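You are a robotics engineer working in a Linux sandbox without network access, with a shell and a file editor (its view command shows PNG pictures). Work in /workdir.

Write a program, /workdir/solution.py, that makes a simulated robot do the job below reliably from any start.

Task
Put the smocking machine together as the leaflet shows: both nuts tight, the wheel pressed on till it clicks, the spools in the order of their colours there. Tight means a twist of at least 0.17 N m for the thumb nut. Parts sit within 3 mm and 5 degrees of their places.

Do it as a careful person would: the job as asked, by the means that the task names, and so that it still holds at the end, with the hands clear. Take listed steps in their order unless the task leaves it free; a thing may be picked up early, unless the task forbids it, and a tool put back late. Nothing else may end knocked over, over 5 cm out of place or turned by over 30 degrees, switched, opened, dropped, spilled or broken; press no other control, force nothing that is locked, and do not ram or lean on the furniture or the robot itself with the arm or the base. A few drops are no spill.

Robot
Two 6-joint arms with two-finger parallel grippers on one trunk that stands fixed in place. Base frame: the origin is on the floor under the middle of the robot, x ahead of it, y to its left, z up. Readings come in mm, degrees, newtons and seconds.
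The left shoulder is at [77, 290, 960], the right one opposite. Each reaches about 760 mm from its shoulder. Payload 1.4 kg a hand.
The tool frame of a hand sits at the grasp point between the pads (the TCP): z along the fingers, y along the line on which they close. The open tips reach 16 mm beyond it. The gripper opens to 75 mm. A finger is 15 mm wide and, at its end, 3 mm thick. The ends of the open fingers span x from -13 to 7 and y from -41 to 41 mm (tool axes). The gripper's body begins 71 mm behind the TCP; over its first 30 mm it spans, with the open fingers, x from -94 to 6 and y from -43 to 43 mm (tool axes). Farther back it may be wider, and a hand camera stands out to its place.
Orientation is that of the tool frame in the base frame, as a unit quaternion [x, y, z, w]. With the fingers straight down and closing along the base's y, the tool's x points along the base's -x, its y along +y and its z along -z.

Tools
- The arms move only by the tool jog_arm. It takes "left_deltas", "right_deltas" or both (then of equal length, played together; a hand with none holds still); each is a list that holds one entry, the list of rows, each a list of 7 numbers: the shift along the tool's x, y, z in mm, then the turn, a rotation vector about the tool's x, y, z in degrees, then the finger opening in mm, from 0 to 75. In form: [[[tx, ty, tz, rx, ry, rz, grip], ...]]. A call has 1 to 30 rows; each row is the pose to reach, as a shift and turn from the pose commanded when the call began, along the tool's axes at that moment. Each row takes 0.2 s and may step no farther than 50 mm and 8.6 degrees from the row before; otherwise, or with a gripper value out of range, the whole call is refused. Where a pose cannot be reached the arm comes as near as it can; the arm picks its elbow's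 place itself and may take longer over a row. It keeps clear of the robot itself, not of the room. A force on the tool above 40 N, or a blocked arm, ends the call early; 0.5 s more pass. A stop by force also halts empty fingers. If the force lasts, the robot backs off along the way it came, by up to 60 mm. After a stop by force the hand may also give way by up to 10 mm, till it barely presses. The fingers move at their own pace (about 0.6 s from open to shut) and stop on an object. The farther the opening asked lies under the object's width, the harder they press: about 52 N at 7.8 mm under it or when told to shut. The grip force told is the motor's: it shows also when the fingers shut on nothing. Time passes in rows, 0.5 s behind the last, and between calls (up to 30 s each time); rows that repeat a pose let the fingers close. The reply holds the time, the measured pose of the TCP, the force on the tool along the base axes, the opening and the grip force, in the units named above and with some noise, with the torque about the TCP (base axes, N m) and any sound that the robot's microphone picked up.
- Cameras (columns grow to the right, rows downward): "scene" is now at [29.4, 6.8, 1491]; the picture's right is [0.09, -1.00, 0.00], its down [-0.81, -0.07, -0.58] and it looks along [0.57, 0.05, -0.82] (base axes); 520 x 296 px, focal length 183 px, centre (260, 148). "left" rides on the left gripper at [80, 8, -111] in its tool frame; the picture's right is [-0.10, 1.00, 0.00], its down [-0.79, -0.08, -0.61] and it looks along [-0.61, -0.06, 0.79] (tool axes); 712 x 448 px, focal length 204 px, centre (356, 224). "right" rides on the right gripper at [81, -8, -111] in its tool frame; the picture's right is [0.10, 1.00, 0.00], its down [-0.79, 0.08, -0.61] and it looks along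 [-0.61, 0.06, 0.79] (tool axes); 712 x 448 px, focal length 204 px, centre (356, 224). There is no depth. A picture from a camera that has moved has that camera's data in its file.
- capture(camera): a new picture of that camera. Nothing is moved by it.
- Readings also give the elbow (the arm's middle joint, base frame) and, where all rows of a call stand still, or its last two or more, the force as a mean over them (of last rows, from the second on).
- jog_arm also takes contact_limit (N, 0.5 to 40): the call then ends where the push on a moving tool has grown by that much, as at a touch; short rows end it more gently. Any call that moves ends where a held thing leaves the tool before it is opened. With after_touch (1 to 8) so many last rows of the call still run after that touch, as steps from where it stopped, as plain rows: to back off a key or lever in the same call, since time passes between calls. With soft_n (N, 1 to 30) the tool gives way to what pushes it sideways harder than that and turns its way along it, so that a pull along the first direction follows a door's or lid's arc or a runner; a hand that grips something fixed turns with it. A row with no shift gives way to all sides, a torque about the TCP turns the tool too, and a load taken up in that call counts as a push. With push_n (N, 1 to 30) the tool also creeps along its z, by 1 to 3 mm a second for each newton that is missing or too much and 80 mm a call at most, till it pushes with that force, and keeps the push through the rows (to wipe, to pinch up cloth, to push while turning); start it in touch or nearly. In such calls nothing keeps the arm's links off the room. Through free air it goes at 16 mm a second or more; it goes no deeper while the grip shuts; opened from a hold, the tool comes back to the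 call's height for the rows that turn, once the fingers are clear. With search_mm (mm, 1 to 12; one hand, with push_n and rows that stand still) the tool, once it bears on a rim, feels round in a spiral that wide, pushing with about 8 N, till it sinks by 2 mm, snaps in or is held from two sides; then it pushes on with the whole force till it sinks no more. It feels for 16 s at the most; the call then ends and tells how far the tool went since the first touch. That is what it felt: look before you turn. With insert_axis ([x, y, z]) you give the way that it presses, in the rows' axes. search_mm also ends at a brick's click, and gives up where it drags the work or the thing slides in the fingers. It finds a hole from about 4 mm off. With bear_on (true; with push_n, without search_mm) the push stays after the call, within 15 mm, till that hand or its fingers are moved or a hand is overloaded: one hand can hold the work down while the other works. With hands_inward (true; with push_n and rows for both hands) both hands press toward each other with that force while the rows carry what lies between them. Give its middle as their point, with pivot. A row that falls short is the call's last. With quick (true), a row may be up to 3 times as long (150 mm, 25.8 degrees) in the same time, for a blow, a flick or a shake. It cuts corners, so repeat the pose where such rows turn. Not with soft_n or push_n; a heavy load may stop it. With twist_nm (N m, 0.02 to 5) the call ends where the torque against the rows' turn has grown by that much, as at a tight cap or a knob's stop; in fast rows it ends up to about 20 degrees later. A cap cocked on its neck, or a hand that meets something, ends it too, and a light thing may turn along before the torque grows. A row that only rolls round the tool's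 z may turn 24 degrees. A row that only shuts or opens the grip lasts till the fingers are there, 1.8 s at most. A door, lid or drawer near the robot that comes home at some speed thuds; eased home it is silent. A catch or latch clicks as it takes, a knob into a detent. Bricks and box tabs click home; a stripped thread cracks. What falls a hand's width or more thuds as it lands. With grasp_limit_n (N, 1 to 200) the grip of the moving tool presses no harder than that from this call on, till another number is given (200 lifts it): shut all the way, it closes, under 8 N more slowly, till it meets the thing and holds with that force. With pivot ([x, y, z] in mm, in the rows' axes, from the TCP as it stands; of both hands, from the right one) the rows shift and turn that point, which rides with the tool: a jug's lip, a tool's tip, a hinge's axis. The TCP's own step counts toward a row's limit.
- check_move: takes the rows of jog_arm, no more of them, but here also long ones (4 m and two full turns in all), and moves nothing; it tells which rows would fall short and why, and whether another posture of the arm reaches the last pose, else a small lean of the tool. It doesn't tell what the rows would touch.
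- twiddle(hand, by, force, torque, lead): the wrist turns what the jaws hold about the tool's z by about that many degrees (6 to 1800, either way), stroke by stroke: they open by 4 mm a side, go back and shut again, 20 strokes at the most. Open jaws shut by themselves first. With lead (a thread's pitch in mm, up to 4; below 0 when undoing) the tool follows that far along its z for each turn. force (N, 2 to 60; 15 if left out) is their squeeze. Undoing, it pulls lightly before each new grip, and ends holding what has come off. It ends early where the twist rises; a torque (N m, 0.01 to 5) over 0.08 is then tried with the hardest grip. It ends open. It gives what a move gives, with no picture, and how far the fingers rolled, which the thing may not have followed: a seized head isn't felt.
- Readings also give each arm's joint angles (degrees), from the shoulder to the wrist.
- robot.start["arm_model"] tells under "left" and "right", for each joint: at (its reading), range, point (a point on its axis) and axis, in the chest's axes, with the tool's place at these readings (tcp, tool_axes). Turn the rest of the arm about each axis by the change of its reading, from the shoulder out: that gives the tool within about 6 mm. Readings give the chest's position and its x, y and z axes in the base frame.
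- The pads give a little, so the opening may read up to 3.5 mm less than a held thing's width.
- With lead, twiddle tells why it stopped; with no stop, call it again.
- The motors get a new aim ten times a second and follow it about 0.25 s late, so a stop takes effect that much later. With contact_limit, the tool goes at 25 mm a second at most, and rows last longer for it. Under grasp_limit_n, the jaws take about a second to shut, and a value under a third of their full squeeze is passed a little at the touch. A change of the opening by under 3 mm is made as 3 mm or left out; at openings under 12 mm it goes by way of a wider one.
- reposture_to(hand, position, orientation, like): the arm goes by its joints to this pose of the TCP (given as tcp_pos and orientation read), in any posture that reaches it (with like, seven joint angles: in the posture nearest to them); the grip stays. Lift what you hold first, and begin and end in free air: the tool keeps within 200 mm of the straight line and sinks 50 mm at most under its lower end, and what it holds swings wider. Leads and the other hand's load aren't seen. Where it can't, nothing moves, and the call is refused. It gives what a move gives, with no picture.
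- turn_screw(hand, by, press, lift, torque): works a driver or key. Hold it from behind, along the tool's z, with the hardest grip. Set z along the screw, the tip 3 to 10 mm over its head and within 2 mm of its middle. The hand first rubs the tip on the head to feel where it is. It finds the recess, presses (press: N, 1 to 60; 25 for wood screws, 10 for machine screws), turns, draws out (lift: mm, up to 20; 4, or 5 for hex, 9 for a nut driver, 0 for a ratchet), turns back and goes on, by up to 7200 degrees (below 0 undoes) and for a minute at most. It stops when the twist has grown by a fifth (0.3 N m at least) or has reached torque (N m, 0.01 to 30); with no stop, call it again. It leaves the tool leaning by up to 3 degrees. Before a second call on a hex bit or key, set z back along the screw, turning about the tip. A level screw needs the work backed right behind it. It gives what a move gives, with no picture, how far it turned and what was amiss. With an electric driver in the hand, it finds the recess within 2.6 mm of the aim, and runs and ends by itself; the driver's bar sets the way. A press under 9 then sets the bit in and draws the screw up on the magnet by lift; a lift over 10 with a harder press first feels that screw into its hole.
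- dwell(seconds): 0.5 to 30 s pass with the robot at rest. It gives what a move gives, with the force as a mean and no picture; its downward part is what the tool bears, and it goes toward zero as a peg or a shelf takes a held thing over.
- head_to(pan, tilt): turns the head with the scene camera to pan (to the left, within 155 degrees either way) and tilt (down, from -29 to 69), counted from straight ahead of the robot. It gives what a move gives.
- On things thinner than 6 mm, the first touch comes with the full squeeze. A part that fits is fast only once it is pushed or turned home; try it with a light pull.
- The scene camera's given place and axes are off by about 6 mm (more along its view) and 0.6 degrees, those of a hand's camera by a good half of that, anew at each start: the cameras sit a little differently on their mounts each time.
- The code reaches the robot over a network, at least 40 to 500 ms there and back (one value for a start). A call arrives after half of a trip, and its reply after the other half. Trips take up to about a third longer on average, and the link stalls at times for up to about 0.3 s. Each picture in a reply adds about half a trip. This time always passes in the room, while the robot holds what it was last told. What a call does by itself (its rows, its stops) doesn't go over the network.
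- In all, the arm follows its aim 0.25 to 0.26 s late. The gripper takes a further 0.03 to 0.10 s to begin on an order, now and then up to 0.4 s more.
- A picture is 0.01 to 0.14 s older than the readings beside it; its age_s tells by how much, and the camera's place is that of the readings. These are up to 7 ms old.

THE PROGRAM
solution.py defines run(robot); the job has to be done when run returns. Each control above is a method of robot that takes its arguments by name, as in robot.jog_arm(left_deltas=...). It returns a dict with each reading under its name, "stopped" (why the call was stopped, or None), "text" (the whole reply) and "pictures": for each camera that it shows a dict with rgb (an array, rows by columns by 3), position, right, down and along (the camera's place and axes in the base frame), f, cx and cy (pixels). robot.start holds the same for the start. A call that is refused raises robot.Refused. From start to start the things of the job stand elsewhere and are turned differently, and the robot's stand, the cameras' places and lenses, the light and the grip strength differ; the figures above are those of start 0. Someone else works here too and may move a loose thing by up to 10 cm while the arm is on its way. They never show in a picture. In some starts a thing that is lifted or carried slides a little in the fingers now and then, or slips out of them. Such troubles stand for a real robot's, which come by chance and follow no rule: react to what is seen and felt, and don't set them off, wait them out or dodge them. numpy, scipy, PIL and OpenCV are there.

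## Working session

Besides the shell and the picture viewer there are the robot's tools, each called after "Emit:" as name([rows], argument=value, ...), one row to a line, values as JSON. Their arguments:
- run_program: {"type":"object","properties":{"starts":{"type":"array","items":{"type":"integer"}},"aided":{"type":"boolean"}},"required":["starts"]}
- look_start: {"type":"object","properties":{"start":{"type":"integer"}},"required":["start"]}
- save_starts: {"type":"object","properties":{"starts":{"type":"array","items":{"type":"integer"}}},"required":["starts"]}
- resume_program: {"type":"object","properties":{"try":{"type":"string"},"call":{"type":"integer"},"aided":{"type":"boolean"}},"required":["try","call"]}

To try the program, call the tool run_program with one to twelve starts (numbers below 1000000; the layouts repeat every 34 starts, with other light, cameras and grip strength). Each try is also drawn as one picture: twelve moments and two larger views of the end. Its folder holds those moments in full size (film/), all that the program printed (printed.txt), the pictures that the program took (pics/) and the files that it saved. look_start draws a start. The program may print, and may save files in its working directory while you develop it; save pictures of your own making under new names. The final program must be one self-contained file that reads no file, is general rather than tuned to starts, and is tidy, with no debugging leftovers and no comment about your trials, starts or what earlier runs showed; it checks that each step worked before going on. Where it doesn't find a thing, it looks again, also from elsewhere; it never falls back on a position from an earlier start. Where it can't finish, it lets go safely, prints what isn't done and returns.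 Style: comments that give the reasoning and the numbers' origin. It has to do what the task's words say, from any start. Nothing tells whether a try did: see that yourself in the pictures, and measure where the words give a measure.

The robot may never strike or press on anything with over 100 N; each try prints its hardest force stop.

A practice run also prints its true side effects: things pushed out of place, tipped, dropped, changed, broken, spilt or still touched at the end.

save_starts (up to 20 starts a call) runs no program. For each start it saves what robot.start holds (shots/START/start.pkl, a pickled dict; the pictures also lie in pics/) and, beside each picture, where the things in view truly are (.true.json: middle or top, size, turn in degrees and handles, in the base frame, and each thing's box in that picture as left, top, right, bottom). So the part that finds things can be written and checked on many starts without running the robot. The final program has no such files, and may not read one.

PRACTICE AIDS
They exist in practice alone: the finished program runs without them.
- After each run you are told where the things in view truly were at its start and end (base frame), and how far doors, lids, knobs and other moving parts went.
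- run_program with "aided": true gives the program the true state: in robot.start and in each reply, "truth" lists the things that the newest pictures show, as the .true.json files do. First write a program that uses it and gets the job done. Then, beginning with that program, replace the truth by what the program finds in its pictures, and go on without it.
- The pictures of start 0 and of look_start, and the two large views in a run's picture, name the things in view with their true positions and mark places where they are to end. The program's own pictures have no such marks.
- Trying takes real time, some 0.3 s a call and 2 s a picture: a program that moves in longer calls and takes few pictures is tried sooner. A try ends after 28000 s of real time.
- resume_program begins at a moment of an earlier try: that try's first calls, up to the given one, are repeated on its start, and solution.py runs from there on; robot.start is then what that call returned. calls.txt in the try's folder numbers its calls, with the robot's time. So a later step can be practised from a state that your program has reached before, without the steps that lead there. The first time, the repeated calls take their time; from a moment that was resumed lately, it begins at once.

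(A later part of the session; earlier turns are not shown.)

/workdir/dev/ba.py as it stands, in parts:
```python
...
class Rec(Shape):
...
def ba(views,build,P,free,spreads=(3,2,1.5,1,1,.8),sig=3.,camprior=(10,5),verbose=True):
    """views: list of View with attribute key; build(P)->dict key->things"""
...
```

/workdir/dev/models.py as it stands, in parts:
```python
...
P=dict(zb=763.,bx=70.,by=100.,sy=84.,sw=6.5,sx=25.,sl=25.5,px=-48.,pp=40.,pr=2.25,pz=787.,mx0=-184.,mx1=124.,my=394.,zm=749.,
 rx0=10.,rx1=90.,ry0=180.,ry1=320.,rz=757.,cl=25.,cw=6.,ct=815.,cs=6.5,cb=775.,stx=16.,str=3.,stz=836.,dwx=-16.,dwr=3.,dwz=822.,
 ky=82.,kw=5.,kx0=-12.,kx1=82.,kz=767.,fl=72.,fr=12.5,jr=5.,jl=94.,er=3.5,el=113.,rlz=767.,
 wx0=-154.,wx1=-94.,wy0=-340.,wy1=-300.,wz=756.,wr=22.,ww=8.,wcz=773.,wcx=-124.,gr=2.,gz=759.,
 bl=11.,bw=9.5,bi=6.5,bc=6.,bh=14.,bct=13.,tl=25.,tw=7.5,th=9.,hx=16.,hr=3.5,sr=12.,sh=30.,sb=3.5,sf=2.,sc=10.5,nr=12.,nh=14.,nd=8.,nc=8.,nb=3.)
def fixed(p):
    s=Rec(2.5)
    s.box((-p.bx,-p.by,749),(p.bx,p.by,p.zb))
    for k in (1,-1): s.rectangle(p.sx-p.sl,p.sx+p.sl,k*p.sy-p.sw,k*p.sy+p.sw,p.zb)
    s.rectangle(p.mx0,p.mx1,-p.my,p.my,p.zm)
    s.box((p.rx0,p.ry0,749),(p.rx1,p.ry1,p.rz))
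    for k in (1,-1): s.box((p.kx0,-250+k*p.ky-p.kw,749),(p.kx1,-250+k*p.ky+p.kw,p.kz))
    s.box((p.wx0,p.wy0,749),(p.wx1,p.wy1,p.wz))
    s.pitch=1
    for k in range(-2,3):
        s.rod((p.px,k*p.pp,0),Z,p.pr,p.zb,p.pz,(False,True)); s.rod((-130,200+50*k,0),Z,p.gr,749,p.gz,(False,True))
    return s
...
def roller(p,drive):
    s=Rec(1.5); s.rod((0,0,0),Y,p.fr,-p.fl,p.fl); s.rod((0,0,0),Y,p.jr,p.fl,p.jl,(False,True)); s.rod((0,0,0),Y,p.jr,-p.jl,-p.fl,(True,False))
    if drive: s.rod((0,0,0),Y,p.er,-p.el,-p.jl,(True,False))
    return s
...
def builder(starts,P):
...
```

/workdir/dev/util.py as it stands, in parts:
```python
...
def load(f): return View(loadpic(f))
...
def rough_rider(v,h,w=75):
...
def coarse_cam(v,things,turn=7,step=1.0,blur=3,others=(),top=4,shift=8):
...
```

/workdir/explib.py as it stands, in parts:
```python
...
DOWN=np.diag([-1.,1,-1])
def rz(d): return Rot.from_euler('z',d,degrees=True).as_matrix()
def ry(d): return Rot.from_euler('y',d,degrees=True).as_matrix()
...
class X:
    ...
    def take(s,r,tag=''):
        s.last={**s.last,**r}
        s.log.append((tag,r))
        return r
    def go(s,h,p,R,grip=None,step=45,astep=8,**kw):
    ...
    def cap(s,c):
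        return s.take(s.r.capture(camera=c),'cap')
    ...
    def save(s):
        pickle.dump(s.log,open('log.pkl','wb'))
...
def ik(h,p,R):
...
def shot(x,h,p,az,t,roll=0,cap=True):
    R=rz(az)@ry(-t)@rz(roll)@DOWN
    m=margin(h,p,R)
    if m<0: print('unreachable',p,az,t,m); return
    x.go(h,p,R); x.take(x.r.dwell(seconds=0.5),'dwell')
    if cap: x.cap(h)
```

View /tmp/a.png

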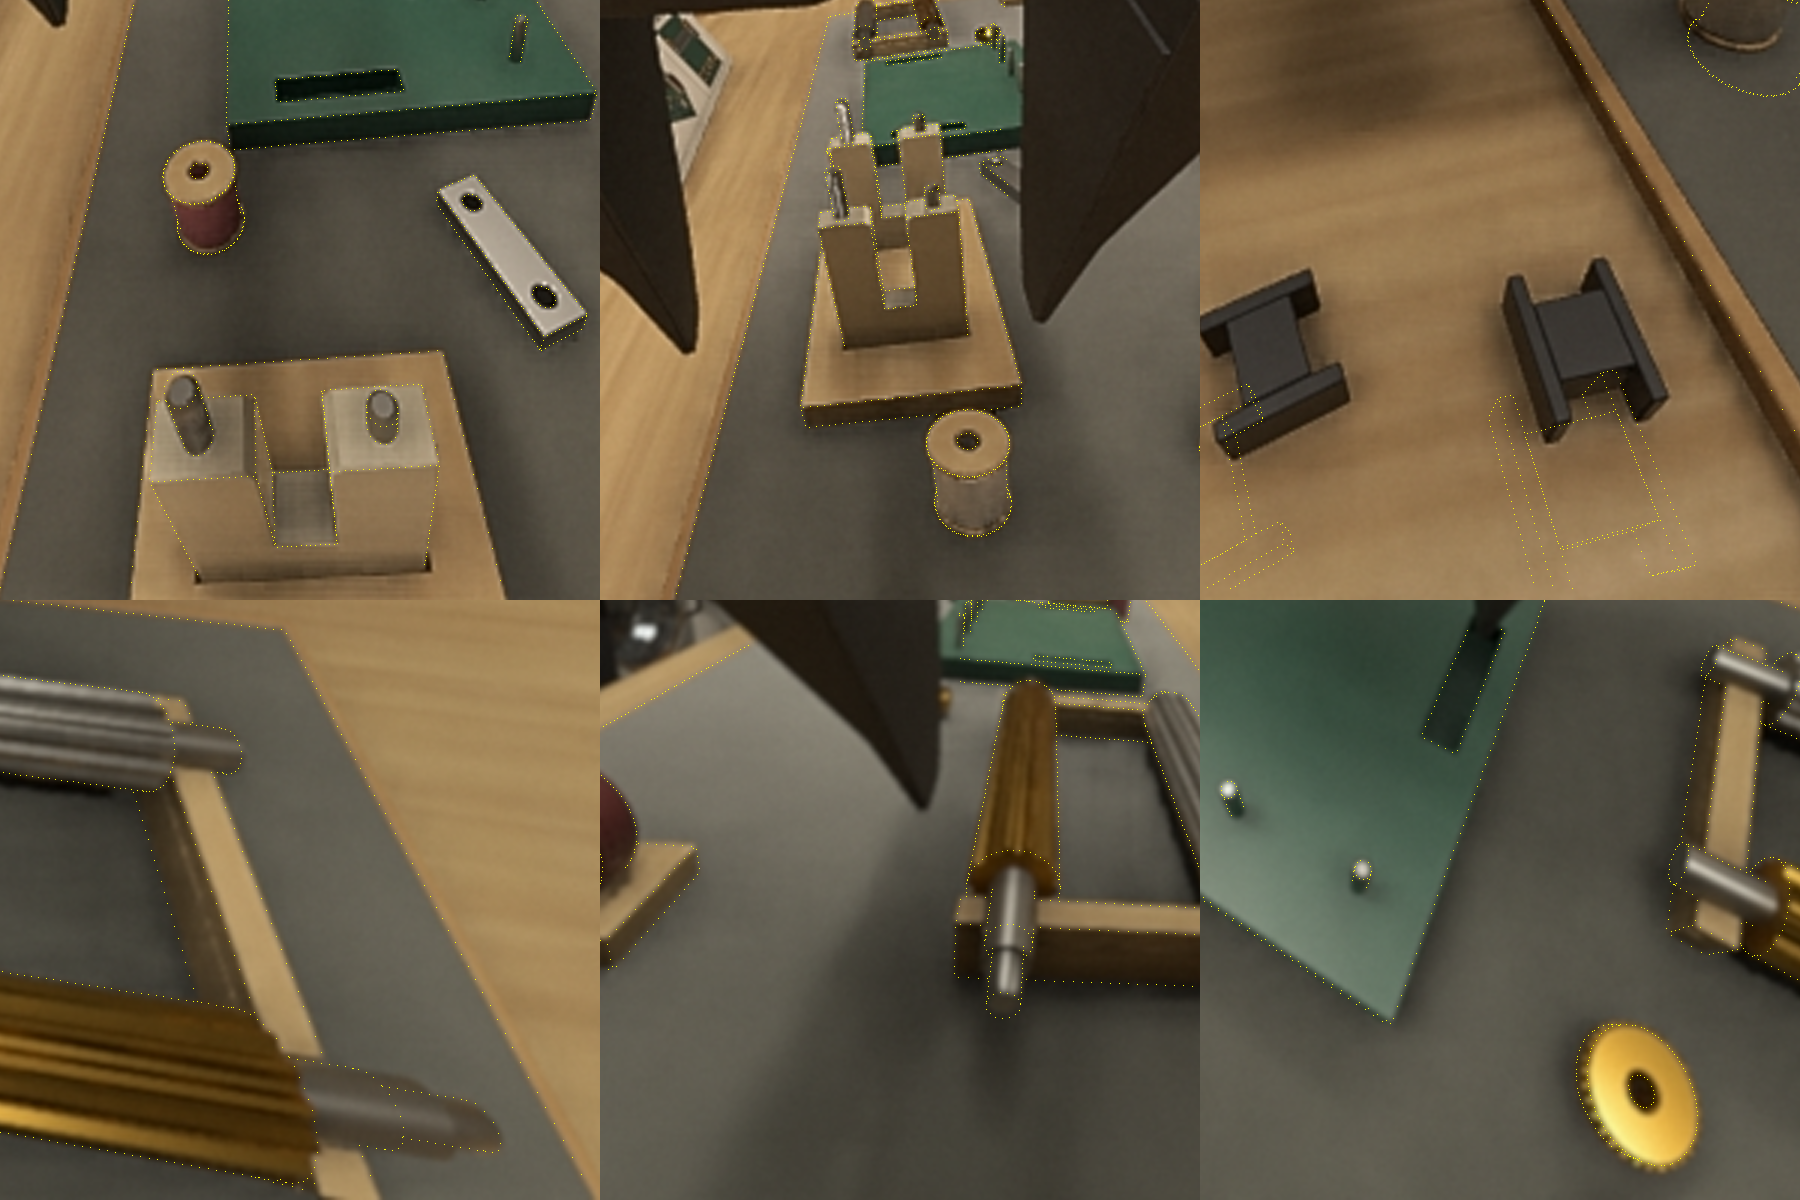

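```bash
cd /workdir; python3 - <<'E'
import cv2,numpy as np
for s in range(34):
    o=[]
    for c in ('left','right'):
        im=cv2.imread(f'shots/{s}/pics/000_{c}.png').astype('f4'); g=im.mean(2)
        a=cv2.GaussianBlur(g,(0,0),1); b=cv2.GaussianBlur(g,(0,0),2.5)
        hi=np.abs(g-a);lo=np.abs(a-b); m=lo>np.percentile(lo,97)
        o.append('%.2f n%.1f m%d'%(hi[m].mean()/lo[m].mean(),(g-a)[400:440,330:380].std(),np.median(g)))
    print(s,o,end=' | ' if s%2==0 else '\n')
E
cat > solution.py <<'E'
import sys; sys.path.insert(0,'/workdir')
from explib import *
def run(robot):
    x=X(robot)
    S=lambda *a,**k: shot(x,*a,**k)
    def logc(h): x.log.append(('cmd',(h,x.cmd[h])))
    # start 7: base (460,-100)
    S('left',[330,400,950],0,0,cap=False); S('right',[330,-400,950],0,0,cap=False)
    for h,p in (('left',[450,430,820]),('right',[520,-560,830])):
        S(h,p,0,5,cap=False)
        for w in (75,56,38,20,0):
            x.go(h,*x.cmd[h],grip=w); x.take(robot.dwell(seconds=0.6),'dwell'); x.cap(h)
        x.grip[h]=75
    S('left',[330,400,950],0,0,cap=False)
    # small steps
    h='right'; p0=np.array([430,-130,850.]); R=rz(20)@ry(-15)@DOWN
    x.go(h,p0+[0,0,60],R); x.go(h,p0,R); logc(h); x.cap(h)
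    for ax in np.eye(3):
        for d in (2,4,6,8,10,8,6,4,2,0,-2,-4,-6,0):
            x.go(h,p0+ax*d,R); logc(h)
            if d in (10,-6): x.take(robot.dwell(seconds=1),'dwell'); x.cap(h)
    for ax in (rx,ry,rz):
        for d in (8,0,-8,0):
            x.go(h,p0,ax(d)@R); logc(h)
            if d==0: x.take(robot.dwell(seconds=.6),'dwell'); x.cap(h)
    for p,a,t in (([430,-100,860],0,0),([500,-100,860],0,30),([560,-60,870],10,45),([420,-200,860],60,10),([450,-230,840],90,20),([400,-30,860],-30,0),([350,-250,850],45,30)):
        S(h,p,a,t)
    # the left hand seen by the right camera
    S('right',[380,-230,900],90,30,cap=False)
    for a,t in ((0,0),(-45,0),(-90,0),(60,0)):
        S('left',[400,-40,870],a,t); x.cap('right')
    S('right',[330,-400,950],0,0,cap=False)
    for p,a,t in (([430,50,860],-20,0),([500,50,860],-20,30),([520,140,880],0,15),([420,30,860],-80,10),([420,-20,850],-60,20),([400,130,820],0,10),([400,180,800],-30,10)):
        S('left',p,a,t)
    S('left',[330,400,950],0,0,cap=False)
    x.save()
E
```

```text
0 ['0.63 n0.9 m89', '0.66 n0.6 m79'] | 1 ['0.62 n1.7 m86', '0.53 n0.7 m73']
2 ['0.55 n0.5 m74', '0.91 n0.4 m68'] | 3 ['0.46 n1.0 m87', '0.50 n0.8 m102']
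4 ['0.74 n1.6 m99', '0.50 n1.3 m84'] | 5 ['0.61 n2.6 m78', '0.43 n0.5 m79']
6 ['0.61 n1.3 m87', '0.47 n0.6 m82'] | 7 ['0.54 n0.5 m96', '0.73 n1.5 m92']
8 ['0.61 n1.8 m93', '0.51 n0.6 m72'] | 9 ['0.72 n1.3 m82', '0.45 n0.5 m84']
10 ['0.51 n1.3 m115', '0.63 n0.6 m99'] | 11 ['0.55 n0.8 m93', '0.58 n1.2 m86']
12 ['0.67 n1.1 m99', '0.71 n1.7 m100'] | 13 ['0.74 n0.8 m104', '0.69 n0.6 m90']
14 ['0.61 n0.5 m104', '0.57 n0.5 m85'] | 15 ['0.59 n1.1 m85', '0.67 n1.1 m95']
16 ['0.59 n0.7 m112', '0.68 n0.5 m108'] | 17 ['0.67 n1.9 m86', '0.63 n1.0 m102']
18 ['0.83 n0.5 m88', '0.54 n0.7 m66'] | 19 ['0.51 n1.3 m87', '0.72 n1.6 m85']
20 ['0.50 n0.5 m92', '0.74 n0.5 m86'] | 21 ['0.75 n0.6 m102', '0.56 n0.5 m78']
22 ['0.72 n0.7 m86', '0.65 n2.0 m77'] | 23 ['0.67 n0.4 m74', '0.71 n0.6 m83']
24 ['0.46 n0.6 m88', '0.70 n0.9 m88'] | 25 ['0.83 n1.6 m74', '0.88 n1.0 m74']
26 ['0.59 n0.5 m88', '0.56 n0.7 m77'] | 27 ['0.77 n0.8 m104', '0.65 n0.8 m114']
28 ['0.58 n1.3 m96', '0.54 n0.5 m84'] | 29 ['0.67 n1.4 m85', '0.55 n0.6 m92']
30 ['0.67 n0.7 m118', '0.49 n1.5 m87'] | 31 ['0.74 n0.6 m111', '0.64 n0.8 m76']
32 ['0.58 n1.5 m76', '0.80 n0.5 m81'] | 33 ['0.59 n0.5 m80', '0.76 n1.4 m86']
```

Emit:
run_program(starts=[7], aided=true)

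```text
start 7: the program ran to its end; ended at 249 s after 174 calls; force stops 0; side effects: none; picture: runs/007_start7/film.png
truly, at the start (base frame, mm): slotted cheek middle [510.0, 185.0, 793.0], turned -90.0 degrees; bearing block middle [389.0, 179.0, 756.0], turned -164.0 degrees; top strap middle [255.0, 134.0, 744.0], turned -17.0 degrees; slotted cheek middle [510.0, 115.0, 793.0], turned -90.0 degrees; bearing block middle [510.0, 270.0, 756.0], turned 30.0 degrees; top strap middle [373.0, 61.0, 753.0], turned -20.0 degrees; drive roller middle [460.0, -360.0, 767.0], turned 180.0 degrees; top roller middle [530.0, -350.0, 767.0], turned 180.0 degrees; gathering spool middle [510.0, 34.0, 764.0], turned 101.0 degrees; gathering spool middle [384.0, 280.0, 764.0], turned 41.0 degrees; gathering spool middle [330.0, 50.0, 764.0], turned -90.0 degrees; gathering spool middle [306.0, 203.0, 764.0], turned -90.0 degrees; gathering spool middle [410.0, 222.0, 764.0], turned -76.0 degrees; thumb nut middle [360.0, -255.0, 756.0], turned -135.0 degrees; thumb nut middle [313.0, -181.0, 756.0], turned -173.0 degrees; hand wheel middle [336.0, -420.0, 773.0], turned 180.0 degrees
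truly, at the end (base frame, mm): slotted cheek middle [510.0, 185.0, 793.0], turned -90.0 degrees; bearing block middle [389.0, 179.0, 756.0], turned -164.0 degrees; top strap middle [255.0, 134.0, 744.0], turned -17.0 degrees; slotted cheek middle [510.0, 115.0, 793.0], turned -90.0 degrees; bearing block middle [510.0, 270.0, 756.0], turned 30.0 degrees; top strap middle [373.0, 61.0, 753.0], turned -20.0 degrees; drive roller middle [460.0, -360.0, 767.0], turned 180.0 degrees; top roller middle [530.0, -350.0, 767.0], turned 180.0 degrees; gathering spool middle [510.0, 34.0, 764.0], turned 101.0 degrees; gathering spool middle [384.0, 280.0, 764.0], turned 41.0 degrees; gathering spool middle [330.0, 50.0, 764.0], turned -90.0 degrees; gathering spool middle [306.0, 203.0, 764.0], turned -90.0 degrees; gathering spool middle [410.0, 222.0, 764.0], turned -76.0 degrees; thumb nut middle [360.0, -255.0, 756.0], turned -135.0 degrees; thumb nut middle [313.0, -181.0, 756.0], turned -173.0 degrees; hand wheel middle [336.0, -420.0, 773.0], turned 180.0 degrees
60.] err [-1.9 -0.7 -3.1] [ 0.45  1.15 -0.35] F [6.3, 2.9, -0.6] J [26.6, 35.4, 0.0, 88.1, 30.2, 102.3, 24.2] pics []
right cmd [560. -60. 870.] err [-1.8 -2.2  0.2] [ 0.06  0.68 -0.39] F [-6.9, -3.9, 0.1] J [28.3, 38.9, 0.0, 86.0, 12.3, 102.8, 13.8] pics []
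right cmd [ 420. -200.  860.] err [2.9 0.2 0.4] [-0.24 -0.3  -0.73] F [5.3, 2.4, -0.7] J [17.0, 27.2, 0.0, 97.4, 47.7, 83.6, -41.8] pics []
right cmd [ 450. -230.  840.] err [ 0.6 -1.2  1.4] [-0.46 -0.39 -0.56] F [-7.5, -0.1, -0.5] J [8.0, 31.2, 0.0, 95.7, 49.7, 70.7, -81.0] pics []
right cmd [400. -30. 860.] err [1.5 1.1 1.1] [ 0.74 -0.32  0.34] F [-1.2, -1.8, -0.2] J [33.1, 44.1, 0.0, 70.6, 64.6, 89.6, 62.7] pics []
right cmd [ 350. -250.  850.] err [-2.8 -0.7 -0.3] [-0.18  0.5  -0.57] F [5.5, 0.0, 0.0] J [4.1, -0.4, 0.0, 137.8, 19.4, 71.3, -36.4] pics []
right cmd [ 380. -230.  900.] err [ 1.2 -2.1 -0.4] [-0.34 -0.32 -0.67] F [-5.2, 0.3, -0.5] J [4.3, 12.4, 0.0, 109.4, 55.1, 60.5, -84.4] pics []
unreachable [400, -40, 870] 0 0 -4.308455123838758
unreachable [400, -40, 870] -45 0 -99
unreachable [400, -40, 870] -90 0 -4.308455123838758
left cmd [400. -40. 870.] err [-0.9 -3.5  1.8] [-0.55 -0.19 -0.67] F [-6.9, 6.8, -1.0] J [40.1, 49.3, 0.0, 59.1, 71.1, 89.6, 99.5] pics []
right cmd [ 330. -400.  950.] err [ 1.8  0.4 -0.9] [ 0.46 -0.46  0.57] F [-5.3, 1.7, -2.6] J [-17.7, 12.8, 0.0, 97.2, 69.6, 89.5, -18.3] pics []
left cmd [430.  50. 860.] err [-1.2 -1.6  2. ] [-0.36 -0.05  0.66] F [-3.3, 2.0, 1.0] J [32.9, 54.9, 0.0, 51.0, 73.9, 89.8, 13.5] pics []
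left cmd [500.  50. 860.] err [-4.4  0.1 -3.4] [-0.17  1.    0.36] F [7.6, -4.1, -0.3] J [30.6, 38.6, 0.0, 83.2, 29.5, 94.8, 9.8] pics []
left cmd [520. 140. 880.] err [2.  1.2 2. ] [ 0.16 -0.74 -0.33] F [-10.1, 4.1, -2.0] J [19.1, 47.6, 0.0, 59.0, 58.5, 95.2, 18.1] pics []
left cmd [420.  30. 860.] err [ 1.8 -1.3  0.9] [ 0.03 -0.6   0.81] F [-5.6, 3.6, 0.4] J [38.2, 43.8, 0.0, 70.2, 57.9, 83.8, -40.6] pics []
left cmd [420. -20. 850.] err [-1.6  0.5 -2.6] [ 0.51  0.78 -0.49] F [7.0, -6.0, -0.4] J [41.1, 43.2, 0.0, 75.0, 43.6, 83.4, -18.2] pics []
left cmd [400. 130. 820.] err [-2.3  0.8 -1.4] [ 0.03  0.71 -0.34] F [5.7, -3.3, -0.8] J [25.6, 32.0, 0.0, 100.3, 39.2, 94.0, 24.8] pics []
left cmd [400. 180. 800.] err [-2.1  0.7 -1.3] [0.56 0.72 0.6 ] F [4.3, -2.2, -2.7] J [19.9, 31.0, 0.0, 107.4, 32.6, 88.6, -9.4] pics []
left cmd [330. 400. 950.] err [1.6 0.7 0.2] [-0.11  0.    0.69] F [-0.5, 0.0, -1.5] J [-17.8, 13.3, 0.0, 96.5, 70.3, 90.0, -17.1] pics []
```

```bash
cd /workdir; cat > dev/t5.py <<'E'
from util import *
from explib import ik,fk
L=pickle.load(open('runs/007_start7/log.pkl','rb'))
last=None;k=0
for tag,r in L:
    if tag in('jog','dwell'): last=r
    if tag=='cmd':
        h,(p,R)=r; qc=ik(h,p,R); qm=np.delete(last[h+'_joint angles'],2)
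        qp=ik(h,last[h+'_tcp_pos'],Rotation.from_quat(last[h+'_orientation']).as_matrix())
        if k==0: q0=qc;p0=p
        k+=1
        print(p-p0,'c',(qc-q0).round(1),'m-c',(qm-qc).round(1),'pos',(last[h+'_tcp_pos']-p0).round(1),last[h+'_mean force'])
    if tag=='dwell' and 0<k<45: print('   dwell',(np.array(r['right_tcp_pos'])-p0).round(1),r['right_mean force'])
E
python3 dev/t5.py | cut -c1-175
```

```text
[0. 0. 0.] c [0. 0. 0. 0. 0. 0.] m-c [ 0.  -0.3  0.3  0.2 -0.5 -0.4] pos [-2.6 -0.1  0.6] [-1.74, -0.53, 1.72]
[2. 0. 0.] c [-0.1  0.4 -0.6  0.2 -0.  -0.1] m-c [ 0.  -0.4  0.4  0.  -0.5 -0.3] pos [-0.2  0.6  0.6] [-6.4, -2.45, 0.18]
[4. 0. 0.] c [-0.2  0.7 -1.2  0.4 -0.1 -0.2] m-c [ 0.1 -0.2  0.4 -0.3 -0.5 -0.2] pos [3.  1.2 0.4] [-6.21, -2.65, 0.21]
[6. 0. 0.] c [-0.3  1.1 -1.8  0.6 -0.1 -0.3] m-c [-0.  -0.3  0.4 -0.5 -0.4 -0.1] pos [6.2 1.1 0.5] [-6.22, -2.28, -0.04]
[8. 0. 0.] c [-0.5  1.5 -2.4  0.9 -0.1 -0.4] m-c [-0.  -0.2  0.2 -0.5 -0.4  0. ] pos [8.7 1.8 0.6] [-6.38, -2.41, -0.62]
[10.  0.  0.] c [-0.6  1.9 -3.   1.1 -0.1 -0.6] m-c [-0.  -0.3  0.3 -0.5 -0.4  0. ] pos [10.6  1.7  0.8] [-6.75, -2.03, 0.29]
   dwell [10.7  1.7  0.9] [-6.41, -2.06, 0.27]
[8. 0. 0.] c [-0.5  1.5 -2.4  0.9 -0.1 -0.4] m-c [ 0.1  0.  -0.  -0.3 -0.4  0. ] pos [ 8.8  1.9 -0.1] [2.4, 1.48, 0.55]
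[6. 0. 0.] c [-0.3  1.1 -1.8  0.6 -0.1 -0.3] m-c [-0.   0.3 -0.  -0.1 -0.4 -0.1] pos [ 5.5  0.7 -1.8] [6.04, 2.81, -1.07]
[4. 0. 0.] c [-0.2  0.7 -1.2  0.4 -0.1 -0.2] m-c [-0.   0.4 -0.   0.1 -0.5 -0.2] pos [ 2.9  0.2 -2.4] [6.64, 2.75, -1.12]
[2. 0. 0.] c [-0.1  0.4 -0.6  0.2 -0.  -0.1] m-c [-0.1  0.3 -0.   0.3 -0.5 -0.3] pos [-0.2 -0.5 -2.6] [6.5, 2.62, -0.98]
[0. 0. 0.] c [0. 0. 0. 0. 0. 0.] m-c [ 0.   0.3  0.   0.3 -0.5 -0.4] pos [-2.5 -0.2 -2.4] [6.56, 2.12, -0.72]
[-2.  0.  0.] c [ 0.1 -0.4  0.6 -0.2  0.   0.1] m-c [-0.   0.3 -0.1  0.4 -0.5 -0.4] pos [-4.4  0.4 -1.9] [6.72, 2.16, -0.87]
[-4.  0.  0.] c [ 0.2 -0.7  1.2 -0.4  0.1  0.2] m-c [-0.   0.2  0.1  0.5 -0.6 -0.6] pos [-6.6 -0.3 -1.9] [6.59, 2.22, -0.6]
[-6.  0.  0.] c [ 0.4 -1.1  1.7 -0.6  0.1  0.3] m-c [-0.   0.3 -0.   0.5 -0.5 -0.6] pos [-8.2 -0.3 -1.8] [6.51, 2.2, -1.13]
   dwell [-8.2 -0.3 -1.8] [6.01, 2.3, -0.82]
[0. 0. 0.] c [0. 0. 0. 0. 0. 0.] m-c [ 0.1 -0.3  0.2 -0.2 -0.4 -0.2] pos [-1.1  1.6  1. ] [-5.39, -2.38, 0.22]
[0. 2. 0.] c [ 0.3  0.2 -0.3  0.1  0.1  0.2] m-c [-0.  -0.3  0.3 -0.3 -0.5 -0.5] pos [-0.4  3.1  0.9] [-6.19, -3.09, 0.02]
[0. 4. 0.] c [ 0.5  0.3 -0.5  0.2  0.1  0.5] m-c [-0.1 -0.2  0.2 -0.4 -0.5 -0.6] pos [0.6 5.1 0.9] [-6.0, -3.81, 0.21]
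[0. 6. 0.] c [ 0.8  0.5 -0.8  0.3  0.2  0.7] m-c [-0.  -0.2  0.1 -0.5 -0.5 -0.6] pos [1.2 7.5 1.3] [-6.06, -3.61, -0.16]
[0. 8. 0.] c [ 1.   0.7 -1.1  0.4  0.3  1. ] m-c [-0.1 -0.3  0.1 -0.4 -0.6 -0.6] pos [1.7 8.9 1.4] [-6.01, -3.47, -0.17]
[ 0. 10.  0.] c [ 1.3  0.9 -1.4  0.5  0.3  1.2] m-c [-0.1 -0.1  0.1 -0.5 -0.5 -0.5] pos [ 1.4 11.7  0.6] [-4.25, -3.37, 0.29]
   dwell [ 1.3 11.7  0.6] [-1.69, -1.87, 0.53]
[0. 8. 0.] c [ 1.   0.7 -1.1  0.4  0.3  1. ] m-c [ 0.   0.  -0.1 -0.4 -0.5 -0.3] pos [ 1.  10.   0.3] [0.92, 0.49, 0.59]
[0. 6. 0.] c [ 0.8  0.5 -0.8  0.3  0.2  0.7] m-c [ 0.2  0.2 -0.3 -0.3 -0.4 -0.1] pos [1.5 9.  0.1] [2.79, 1.78, 0.26]
[0. 4. 0.] c [ 0.5  0.3 -0.5  0.2  0.1  0.5] m-c [ 0.   0.4 -0.3 -0.2 -0.3  0.1] pos [ 0.8  5.9 -1.1] [5.14, 2.76, -0.61]
[0. 2. 0.] c [ 0.3  0.2 -0.3  0.1  0.1  0.2] m-c [-0.   0.3 -0.1 -0.1 -0.3  0.3] pos [ 0.1  3.  -1.6] [6.14, 3.69, -0.78]
[0. 0. 0.] c [0. 0. 0. 0. 0. 0.] m-c [ 0.   0.3 -0.1  0.  -0.2  0.5] pos [-0.6  1.  -1.3] [5.84, 3.39, -0.75]
[ 0. -2.  0.] c [-0.3 -0.2  0.3 -0.1 -0.1 -0.2] m-c [-0.   0.4 -0.2  0.1 -0.1  0.4] pos [-0.8 -1.5 -1.9] [6.25, 3.63, -0.96]
[ 0. -4.  0.] c [-0.5 -0.3  0.5 -0.2 -0.1 -0.5] m-c [ 0.   0.3 -0.2  0.2 -0.1  0.5] pos [-1.  -3.3 -1.5] [6.12, 3.66, -1.1]
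[ 0. -6.  0.] c [-0.8 -0.5  0.8 -0.3 -0.2 -0.7] m-c [ 0.1  0.3 -0.2  0.3 -0.   0.5] pos [-1.5 -5.2 -1.2] [5.7, 3.61, -1.0]
   dwell [-1.5 -5.3 -1.2] [5.76, 3.21, -0.92]
[0. 0. 0.] c [0. 0. 0. 0. 0. 0.] m-c [-0.1 -0.2  0.2  0.  -0.2 -0.1] pos [-0.8 -0.3  0.3] [-3.39, -1.91, -0.97]
[0. 0. 2.] c [ 0.  -0.2 -0.2  0.4  0.   0. ] m-c [-0.1 -0.   0.2 -0.4 -0.2 -0.2] pos [ 0.3 -0.1  1.6] [-2.91, -1.53, -1.36]
[0. 0. 4.] c [ 0.  -0.3 -0.5  0.8  0.   0. ] m-c [-0.1  0.1  0.4 -0.7 -0.2 -0.2] pos [0.1 0.1 2.1] [-1.57, -1.04, -2.2]
[0. 0. 6.] c [ 0.  -0.5 -0.7  1.2  0.   0. ] m-c [-0.2  0.2  0.2 -0.4 -0.2 -0.2] pos [ 0.5 -0.7  3.8] [-0.25, -0.16, -3.07]
[0. 0. 8.] c [ 0.  -0.6 -1.   1.6  0.   0. ] m-c [-0.1  0.2  0.3 -0.5 -0.2 -0.2] pos [ 0.4 -0.1  5.5] [0.18, 0.03, -3.19]
[ 0.  0. 10.] c [ 0.  -0.8 -1.2  2.   0.   0. ] m-c [-0.1  0.3  0.4 -0.6 -0.2 -0.2] pos [-0.2  0.   6.9] [0.8, -0.35, -3.37]
   dwell [0.7 0.1 7.4] [0.0, -0.18, -3.18]
[0. 0. 8.] c [ 0.  -0.6 -1.   1.6  0.   0. ] m-c [-0.1  0.  -0.  -0.1 -0.2 -0.2] pos [ 0.8 -0.2  7.4] [4.58, 2.22, -0.87]
[0. 0. 6.] c [ 0.  -0.5 -0.7  1.2  0.   0. ] m-c [-0.1 -0.  -0.1  0.3 -0.2 -0.2] pos [-0.4 -0.1  6.6] [3.86, 1.31, 0.64]
[0. 0. 4.] c [ 0.  -0.3 -0.5  0.8  0.   0. ] m-c [-0.1 -0.2 -0.1  0.4 -0.2 -0.1] pos [-1.2 -0.3  5.3] [1.11, -0.22, 1.67]
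[0. 0. 2.] c [ 0.  -0.2 -0.2  0.4  0.   0. ] m-c [-0.1 -0.2  0.   0.5 -0.2 -0.2] pos [-1.5 -0.7  3.5] [0.32, -0.35, 2.22]
[0. 0. 0.] c [0. 0. 0. 0. 0. 0.] m-c [-0.1 -0.4 -0.1  0.5 -0.2 -0.1] pos [-1.7 -0.4  2.3] [-0.44, -0.39, 2.67]
[ 0.  0. -2.] c [ 0.   0.2  0.2 -0.4  0.   0. ] m-c [ 0.  -0.4 -0.   0.5 -0.2 -0.1] pos [-1.4 -0.1  0.3] [0.02, -0.18, 2.8]
[ 0.  0. -4.] c [ 0.   0.3  0.5 -0.8  0.   0. ] m-c [ 0.  -0.3 -0.2  0.6 -0.2 -0.1] pos [-1.1 -0.1 -1.1] [-0.29, -0.47, 2.91]
[ 0.  0. -6.] c [ 0.   0.5  0.7 -1.2  0.   0. ] m-c [-0.1 -0.3 -0.2  0.6 -0.2 -0.1] pos [-0.8 -0.5 -3.1] [-0.58, 0.19, 2.83]
   dwell [-0.9 -0.5 -3.3] [-0.7, -0.45, 2.55]
[0. 0. 0.] c [0. 0. 0. 0. 0. 0.] m-c [-0.1  0.   0.3 -0.6 -0.2 -0.1] pos [ 0.5  0.1 -1.4] [-0.6, -0.49, -2.18]
[0. 0. 0.] c [-3.1 -2.4  4.5 -5.1 -7.9 -0.9] m-c [ 0.2  0.3 -0.3  0.8  0.6  0.6] pos [-2.  -1.  -1.5] [5.82, 2.67, -0.9]
[0. 0. 0.] c [0. 0. 0. 0. 0. 0.] m-c [ 0.  -0.3  0.1 -0.5 -0.3 -0.2] pos [1.4 1.7 1.6] [-5.84, -3.22, 0.07]
[0. 0. 0.] c [ 3.   3.2 -4.9  5.4  7.7  1.3] m-c [ 0.  -0.3  0.1 -0.4 -0.5 -0.5] pos [1.3 1.9 1.4] [-5.34, -3.65, 0.24]
[0. 0. 0.] c [ 0.  0. -0.  0.  0.  0.] m-c [ 0.   0.2 -0.2  0.6  0.5  0.6] pos [-1.  -1.5 -0.6] [5.85, 3.39, -1.37]
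[0. 0. 0.] c [ -1.3   6.5 -10.6  11.4  -3.5  -0.7] m-c [ 0.1 -0.2  0.1 -0.4  0.3  0.3] pos [1.6 0.1 1.1] [-5.37, -1.68, 0.57]
[0. 0. 0.] c [-0.  0.  0.  0.  0.  0.] m-c [-0.1  0.2 -0.2  0.6 -0.3 -0.1] pos [-2.2 -0.6 -1.2] [5.21, 1.67, -0.76]
[0. 0. 0.] c [  1.5  -5.6   9.8 -11.4   3.7   0.3] m-c [ 0.   0.2 -0.3  0.8 -0.2 -0.2] pos [-2.5 -0.4 -1.5] [5.33, 1.71, -0.96]
[0. 0. 0.] c [0. 0. 0. 0. 0. 0.] m-c [ 0.  -0.2 -0.1 -0.4  0.3 -0.1] pos [2.6 0.1 2. ] [-4.64, -1.42, 0.4]
[0. 0. 0.] c [-0.  -0.   0.  -0.  -2.1 -7.7] m-c [ 0.1 -0.2 -0.  -0.2  0.6  0.8] pos [1.4 0.5 1.6] [0.68, 0.93, 0.47]
[0. 0. 0.] c [ 0.  0.  0. -0.  0. -0.] m-c [ 0.1 -0.2  0.  -0.3 -0.3 -0.6] pos [1.  1.7 1.4] [-3.44, -1.06, 0.3]
[0. 0. 0.] c [ 0.   0.1 -0.1  0.4  2.   7.8] m-c [ 0.1 -0.1 -0.2  0.1 -0.3 -0.5] pos [0.2 1.3 1.3] [-4.21, -2.41, -0.01]
[0. 0. 0.] c [-0.  0.  0. -0.  0.  0.] m-c [ 0.   0.  -0.1  0.3  0.5  0.9] pos [-0.8 -0.8  0.5] [0.14, 0.33, 0.22]
```

```bash
cd /workdir; python3 - <<'E'
import re
s=open('dev/models.py').read()
s=s.replace("(-p.bx,-p.by,749)","(-p.bx,-p.by,p.zm)").replace("p.ry0,749)","p.ry0,p.zm)").replace("-p.kw,749)","-p.kw,p.zm)").replace("p.wy0,749)","p.wy0,p.zm)").replace("p.gr,749,","p.gr,p.zm,")
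s=s.replace("p.jr,-p.jl,-p.fl,","p.jr,-(p.jd if drive else p.jl),-p.fl,").replace("p.er,-p.el,-p.jl","p.er,-p.el,-p.jd")
s=s.replace("def fixed(p)","""P.update(zb=765,zm=750,sy=85,sw=6.2,sx=25,sl=25.2,px=-47,pr=2.1,mx0=-185,mx1=125,my=395,rz=761,ct=817.5,cs=6.3,cb=778.5,stx=16.5,str=2.8,dwx=-16.5,dwr=2.8,dwz=825,ky=83,kw=5.5,kx0=-13.5,kx1=83.5,kz=767,fl=73,fr=12.7,jr=5.9,jd=98,wx0=-155,wx1=-95,wz=759,gr=2.1,gz=761.5,bi=7,hx=16.5,hr=3.1,sb=3,sf=1.5,sc=11,nb=2.9,nc=7,nd=8.4,bct=14)
def fixed(p)""")
open('dev/models.py','w').write(s)
E
cat > dev/t6.py <<'E'
from models import *
def views(run,start,P,skip=()):
    build,extra=builder([start],P); Rec.counts=[];Rec.i=0; W=build(P)[start]; V={}
    for f in sorted(glob.glob(f'runs/{run}/pics/*t.png')):
        if os.path.basename(f)[:-4] in skip: continue
        v=load(f); h='left' if 'left' in f else 'right'; rough_rider(v,h); v.key=start; v.hand=h
        ft=coarse_cam(v,W,turn=9,top=6); v.maps={}; v.share=ft.share; v.sd=np.sqrt(np.diag(np.linalg.inv(ft.information)))
        print(f[-13:],'%.2f %d'%(ft.share,ft.visible),gap(v.T,v.told),v.sd.max().round(2)); V[os.path.basename(f)[:-4]]=v
    return V
if __name__=='__main__':
    V7=views('007_start7',7,P); V5=views('006_start5',5,P)
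    pickle.dump((V5,V7),open('/tmp/V57.pkl','wb'))
E
python3 dev/t6.py | head -50
```

```text
/000_left.png 0.74 3378 [-14.     5.55   3.88   2.47  -3.11  -3.16] 0.53
000_right.png 0.82 4463 [10.55 -0.71 -1.17 -2.47  1.76  1.21] 0.21
/011_left.png 0.67 3502 [-11.72   2.1    2.74   2.21  -3.48  -3.  ] 0.19
/015_left.png 0.67 3520 [-11.71   2.04   2.47   2.14  -3.47  -2.97] 0.19
/018_left.png 0.66 3514 [-11.42   1.68   2.48   2.2   -3.46  -3.07] 0.18
/022_left.png 0.67 3522 [-11.85   2.03   2.31   2.15  -3.52  -2.95] 0.18
/026_left.png 0.67 3524 [-11.71   1.77   2.36   2.14  -3.52  -3.05] 0.19
029_right.png 0.83 4432 [9.29 2.86 1.22 0.76 2.84 1.09] 0.23
033_right.png 0.82 4418 [9.03 2.49 1.24 0.8  2.77 0.98] 0.23
037_right.png 0.80 4423 [8.99 2.79 1.21 0.7  2.71 1.13] 0.23
040_right.png 0.79 4420 [9.01 2.36 0.95 0.8  2.8  0.98] 0.23
044_right.png 0.78 4422 [9.03 3.33 1.15 0.72 2.86 1.17] 0.23
050_right.png 0.80 5122 [10.05 -0.34  1.07 -2.45  2.39  1.25] 0.08
059_right.png 0.78 5335 [ 9.72  0.15  0.94 -2.52  2.42  1.16] 0.08
071_right.png 0.80 5029 [10.47 -1.72  0.06 -2.51  2.52  0.98] 0.09
081_right.png 0.79 5194 [10.94 -2.36  0.37 -2.53  2.36  0.95] 0.08
094_right.png 0.79 5118 [ 9.76 -0.04  0.03 -2.54  2.52  1.17] 0.08
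104_right.png 0.80 5205 [10.43 -1.59 -0.05 -2.57  2.52  0.93] 0.09
116_right.png 0.79 5135 [10.48 -1.71  0.79 -2.5   2.4   0.99] 0.08
121_right.png 0.79 5191 [10.42 -1.78  0.63 -2.47  2.43  0.94] 0.08
126_right.png 0.79 5186 [10.02 -0.94  0.02 -2.64  2.49  1.05] 0.08
131_right.png 0.80 5116 [10.57 -2.    0.04 -2.51  2.56  0.94] 0.08
135_right.png 0.79 5172 [10.01 -0.48  0.78 -2.64  2.33  1.17] 0.08
140_right.png 0.80 5155 [10.26 -0.85  0.73 -2.48  2.42  1.16] 0.08
145_right.png 0.80 5201 [10.   -0.76  0.53 -2.62  2.4   1.09] 0.08
148_right.png 0.78 6388 [11.46 -2.82 -0.95 -2.28  2.02  1.04] 0.09
151_right.png 0.51 4765 [ 2.46 -1.65  2.18 -3.78  2.35 -0.53] 0.1
155_right.png 0.75 2653 [ 9.04 -4.29 -2.6  -3.41  2.25  0.32] 0.16
158_right.png 0.82 3294 [ 8.73  3.78  1.09 -2.3   2.6   1.17] 0.13
162_right.png 0.77 3620 [ 7.8   6.54  0.33 -2.01  2.69  1.25] 0.1
165_right.png 0.81 6070 [10.19 -4.38 -5.81 -2.56  1.47  1.08] 0.09
169_right.png 0.71 3309 [ 7.12  3.09  1.85 -1.74  3.12  0.5 ] 0.13
172_right.png 0.80 3015 [ 5.68  5.02  0.04 -1.71  2.34  0.97] 0.17
173_right.png 0.80 3020 [ 5.61  5.07  0.06 -1.72  2.33  0.98] 0.17
174_right.png 0.80 3021 [ 5.66  5.09 -0.09 -1.71  2.33  0.98] 0.17
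/178_left.png 0.69 4045 [-21.01 -11.76   0.28  -0.36  -4.4   -3.28] 0.14
179_right.png 0.80 3002 [ 5.74  5.14 -0.01 -1.72  2.36  0.98] 0.17
/185_left.png 0.73 6172 [-14.03  -3.36  -2.16  -0.57  -4.01  -3.35] 0.1
/188_left.png 0.70 4989 [-13.27  -3.17  -1.47   0.77  -4.46  -2.73] 0.08
/191_left.png 0.74 3983 [-14.41  -2.73  -0.74   1.05  -4.4   -2.8 ] 0.15
/195_left.png 0.71 3949 [-5.48 -4.15  3.99 -0.49 -4.09 -3.04] 0.14
/198_left.png 0.73 3211 [-6.88 -1.84  0.19 -0.29 -4.23 -2.86] 0.11
/201_left.png 0.72 5323 [-13.73  -2.41  -1.41   0.36  -4.12  -3.26] 0.07
/205_left.png 0.67 5459 [-8.97  1.04  1.43  0.54 -4.13 -3.  ] 0.06
/000_left.png 0.81 5043 [ -0.39   3.42 -10.57  -1.3   -3.58  -5.96] 0.23
000_right.png 0.66 4521 [-0.21 -1.65 -2.04  0.28 -1.01  2.37] 0.23
/003_left.png 0.81 4606 [ -2.71   8.64 -11.18   0.58  -3.82  -5.78] 0.25
007_right.png 0.68 4338 [ 1.18 -7.65 -0.54  0.47 -1.81  2.19] 0.25
011_right.png 0.63 5570 [ 2.95 -2.21 -1.87  0.51 -1.1   2.52] 0.1
015_right.png 0.59 5299 [ 4.58 -4.86 -1.61  0.05 -1.11  2.35] 0.09
```

```bash
cd /workdir; cat > dev/t7.py <<'E'
from models import *
V5,V7=pickle.load(open('/tmp/V57.pkl','rb'))
for k,v in V5.items(): print(k,'%.2f'%v.share,gap(v.T,v.told)[3:],end=' | ')
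print()
build,extra=builder([5,7],P)
vs=[v for k,v in V5.items() if k not in ('103_left','085_left')]+[v for k,v in V7.items() if int(k[:3]) in (11,29,50,148,155,158,162,165,169,185,188,191,195,198,201,205)]
free=[k for k in P if k not in ('bx','by','sh','th','pz') and not k.startswith('_')]
ba(vs,build,P,free+extra,spreads=(2,1.5,1.2,1,.8,.8),sig=1.0)
pickle.dump(P,open('dev/P.pkl','wb')); pickle.dump((V5,V7),open('/tmp/V57.pkl','wb'))
E
time python3 dev/t7.py | sed 's/_[0-9]*_[0-9]*[xyr]=[^ ]* *//g'
```

```text
000_left 0.81 [-1.3  -3.58 -5.96] | 000_right 0.66 [ 0.28 -1.01  2.37] | 003_left 0.81 [ 0.58 -3.82 -5.78] | 007_right 0.68 [ 0.47 -1.81  2.19] | 011_right 0.63 [ 0.51 -1.1   2.52] | 015_right 0.59 [ 0.05 -1.11  2.35] | 019_right 0.67 [ 0.28 -0.82  2.14] | 023_right 0.68 [ 0.35 -1.32  2.29] | 027_right 0.66 [ 0.36 -1.68  2.29] | 030_right 0.69 [ 0.54 -1.49  2.16] | 034_right 0.65 [ 0.53 -1.67  2.35] | 038_right 0.58 [ 0.31 -2.91  1.95] | 042_right 0.68 [ 0.63 -2.03  2.43] | 045_right 0.65 [ 0.01 -1.75  2.35] | 049_right 0.69 [ 0.01 -1.78  2.42] | 053_right 0.64 [ 0.3  -2.34  2.07] | 057_right 0.43 [ 0.27 -4.94  2.42] | 060_right 0.47 [ 0.09 -2.57  2.18] | 064_right 0.63 [ 0.27 -1.93  2.15] | 068_right 0.68 [-0.26 -1.94  2.27] | 071_right 0.70 [-0.34 -1.5   2.6 ] | 077_left 0.80 [-0.96 -3.72 -5.97] | 081_left 0.81 [ 0.17 -3.8  -6.05] | 085_left 0.74 [ 2.08 -3.63 -5.57] | 089_left 0.78 [-1.88 -3.26 -5.98] | 092_left 0.80 [-1.04 -5.26 -5.71] | 096_left 0.77 [ 0.71 -5.71 -5.39] | 100_left 0.77 [ 0.3  -4.   -6.07] | 103_left 0.70 [ 1.89 -3.43 -5.71] | 107_left 0.74 [ 3.73 -3.21 -5.3 ] | 110_left 0.78 [-0.8  -3.82 -6.08] | 
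2 share 0.842 rms 0.660
1.5 share 0.825 rms 0.538
1.2 share 0.802 rms 0.473
1 share 0.778 rms 0.427
0.8 share 0.743 rms 0.370
0.8 share 0.744 rms 0.367
zb=764.60(0.02)  sy=85.00(0.03)  sw=5.82(0.02)  sx=25.04(0.04)  sl=25.08(0.04)  px=-47.07(0.02)  pp=40.03(0.02)  pr=2.18(0.01)  mx0=-184.97(0.02)  mx1=123.92(0.03)  my=394.86(0.03)  zm=749.65(0.02)  rx0=9.95(0.03)  rx1=90.22(0.05)  ry0=179.94(0.03)  ry1=320.18(0.05)  rz=760.56(0.04)  cl=24.72(0.02)  cw=5.86(0.01)  ct=817.64(0.03)  cs=6.40(0.02)  cb=778.72(0.07)  stx=16.52(0.04)  str=2.78(0.02)  stz=835.24(0.07)  dwx=-16.37(0.04)  dwr=2.48(0.02)  dwz=825.62(0.07)  ky=82.92(0.02)  kw=5.34(0.02)  kx0=-13.56(0.04)  kx1=83.34(0.08)  kz=766.97(0.04)  fl=72.89(0.03)  fr=12.73(0.01)  jr=5.94(0.02)  jl=93.96(0.05)  er=3.64(0.05)  el=112.69(0.09)  rlz=766.53(0.03)  wx0=-155.11(0.04)  wx1=-95.18(0.05)  wy0=-339.98(0.04)  wy1=-299.94(0.06)  wz=758.78(0.06)  wr=21.57(0.03)  ww=6.82(0.03)  wcz=773.46(0.06)  wcx=-123.72(0.04)  gr=2.10(0.03)  gz=761.33(0.08)  bl=10.52(0.03)  bw=9.30(0.02)  bi=6.98(0.03)  bc=5.83(0.03)  bh=13.47(0.05)  bct=13.75(0.05)  tl=24.88(0.03)  tw=7.28(0.02)  hx=16.49(0.05)  hr=3.04(0.03)  sr=11.95(0.01)  sb=2.93(0.02)  sf=0.85(0.02)  sc=10.92(0.02)  nr=12.26(0.02)  nh=13.25(0.04)  nd=8.48(0.07)  nc=5.63(0.16)  nb=2.98(0.05)  jd=98.43(0.13)  
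real	1m48.915s
user	2m16.390s
sys	0m0.547s
```

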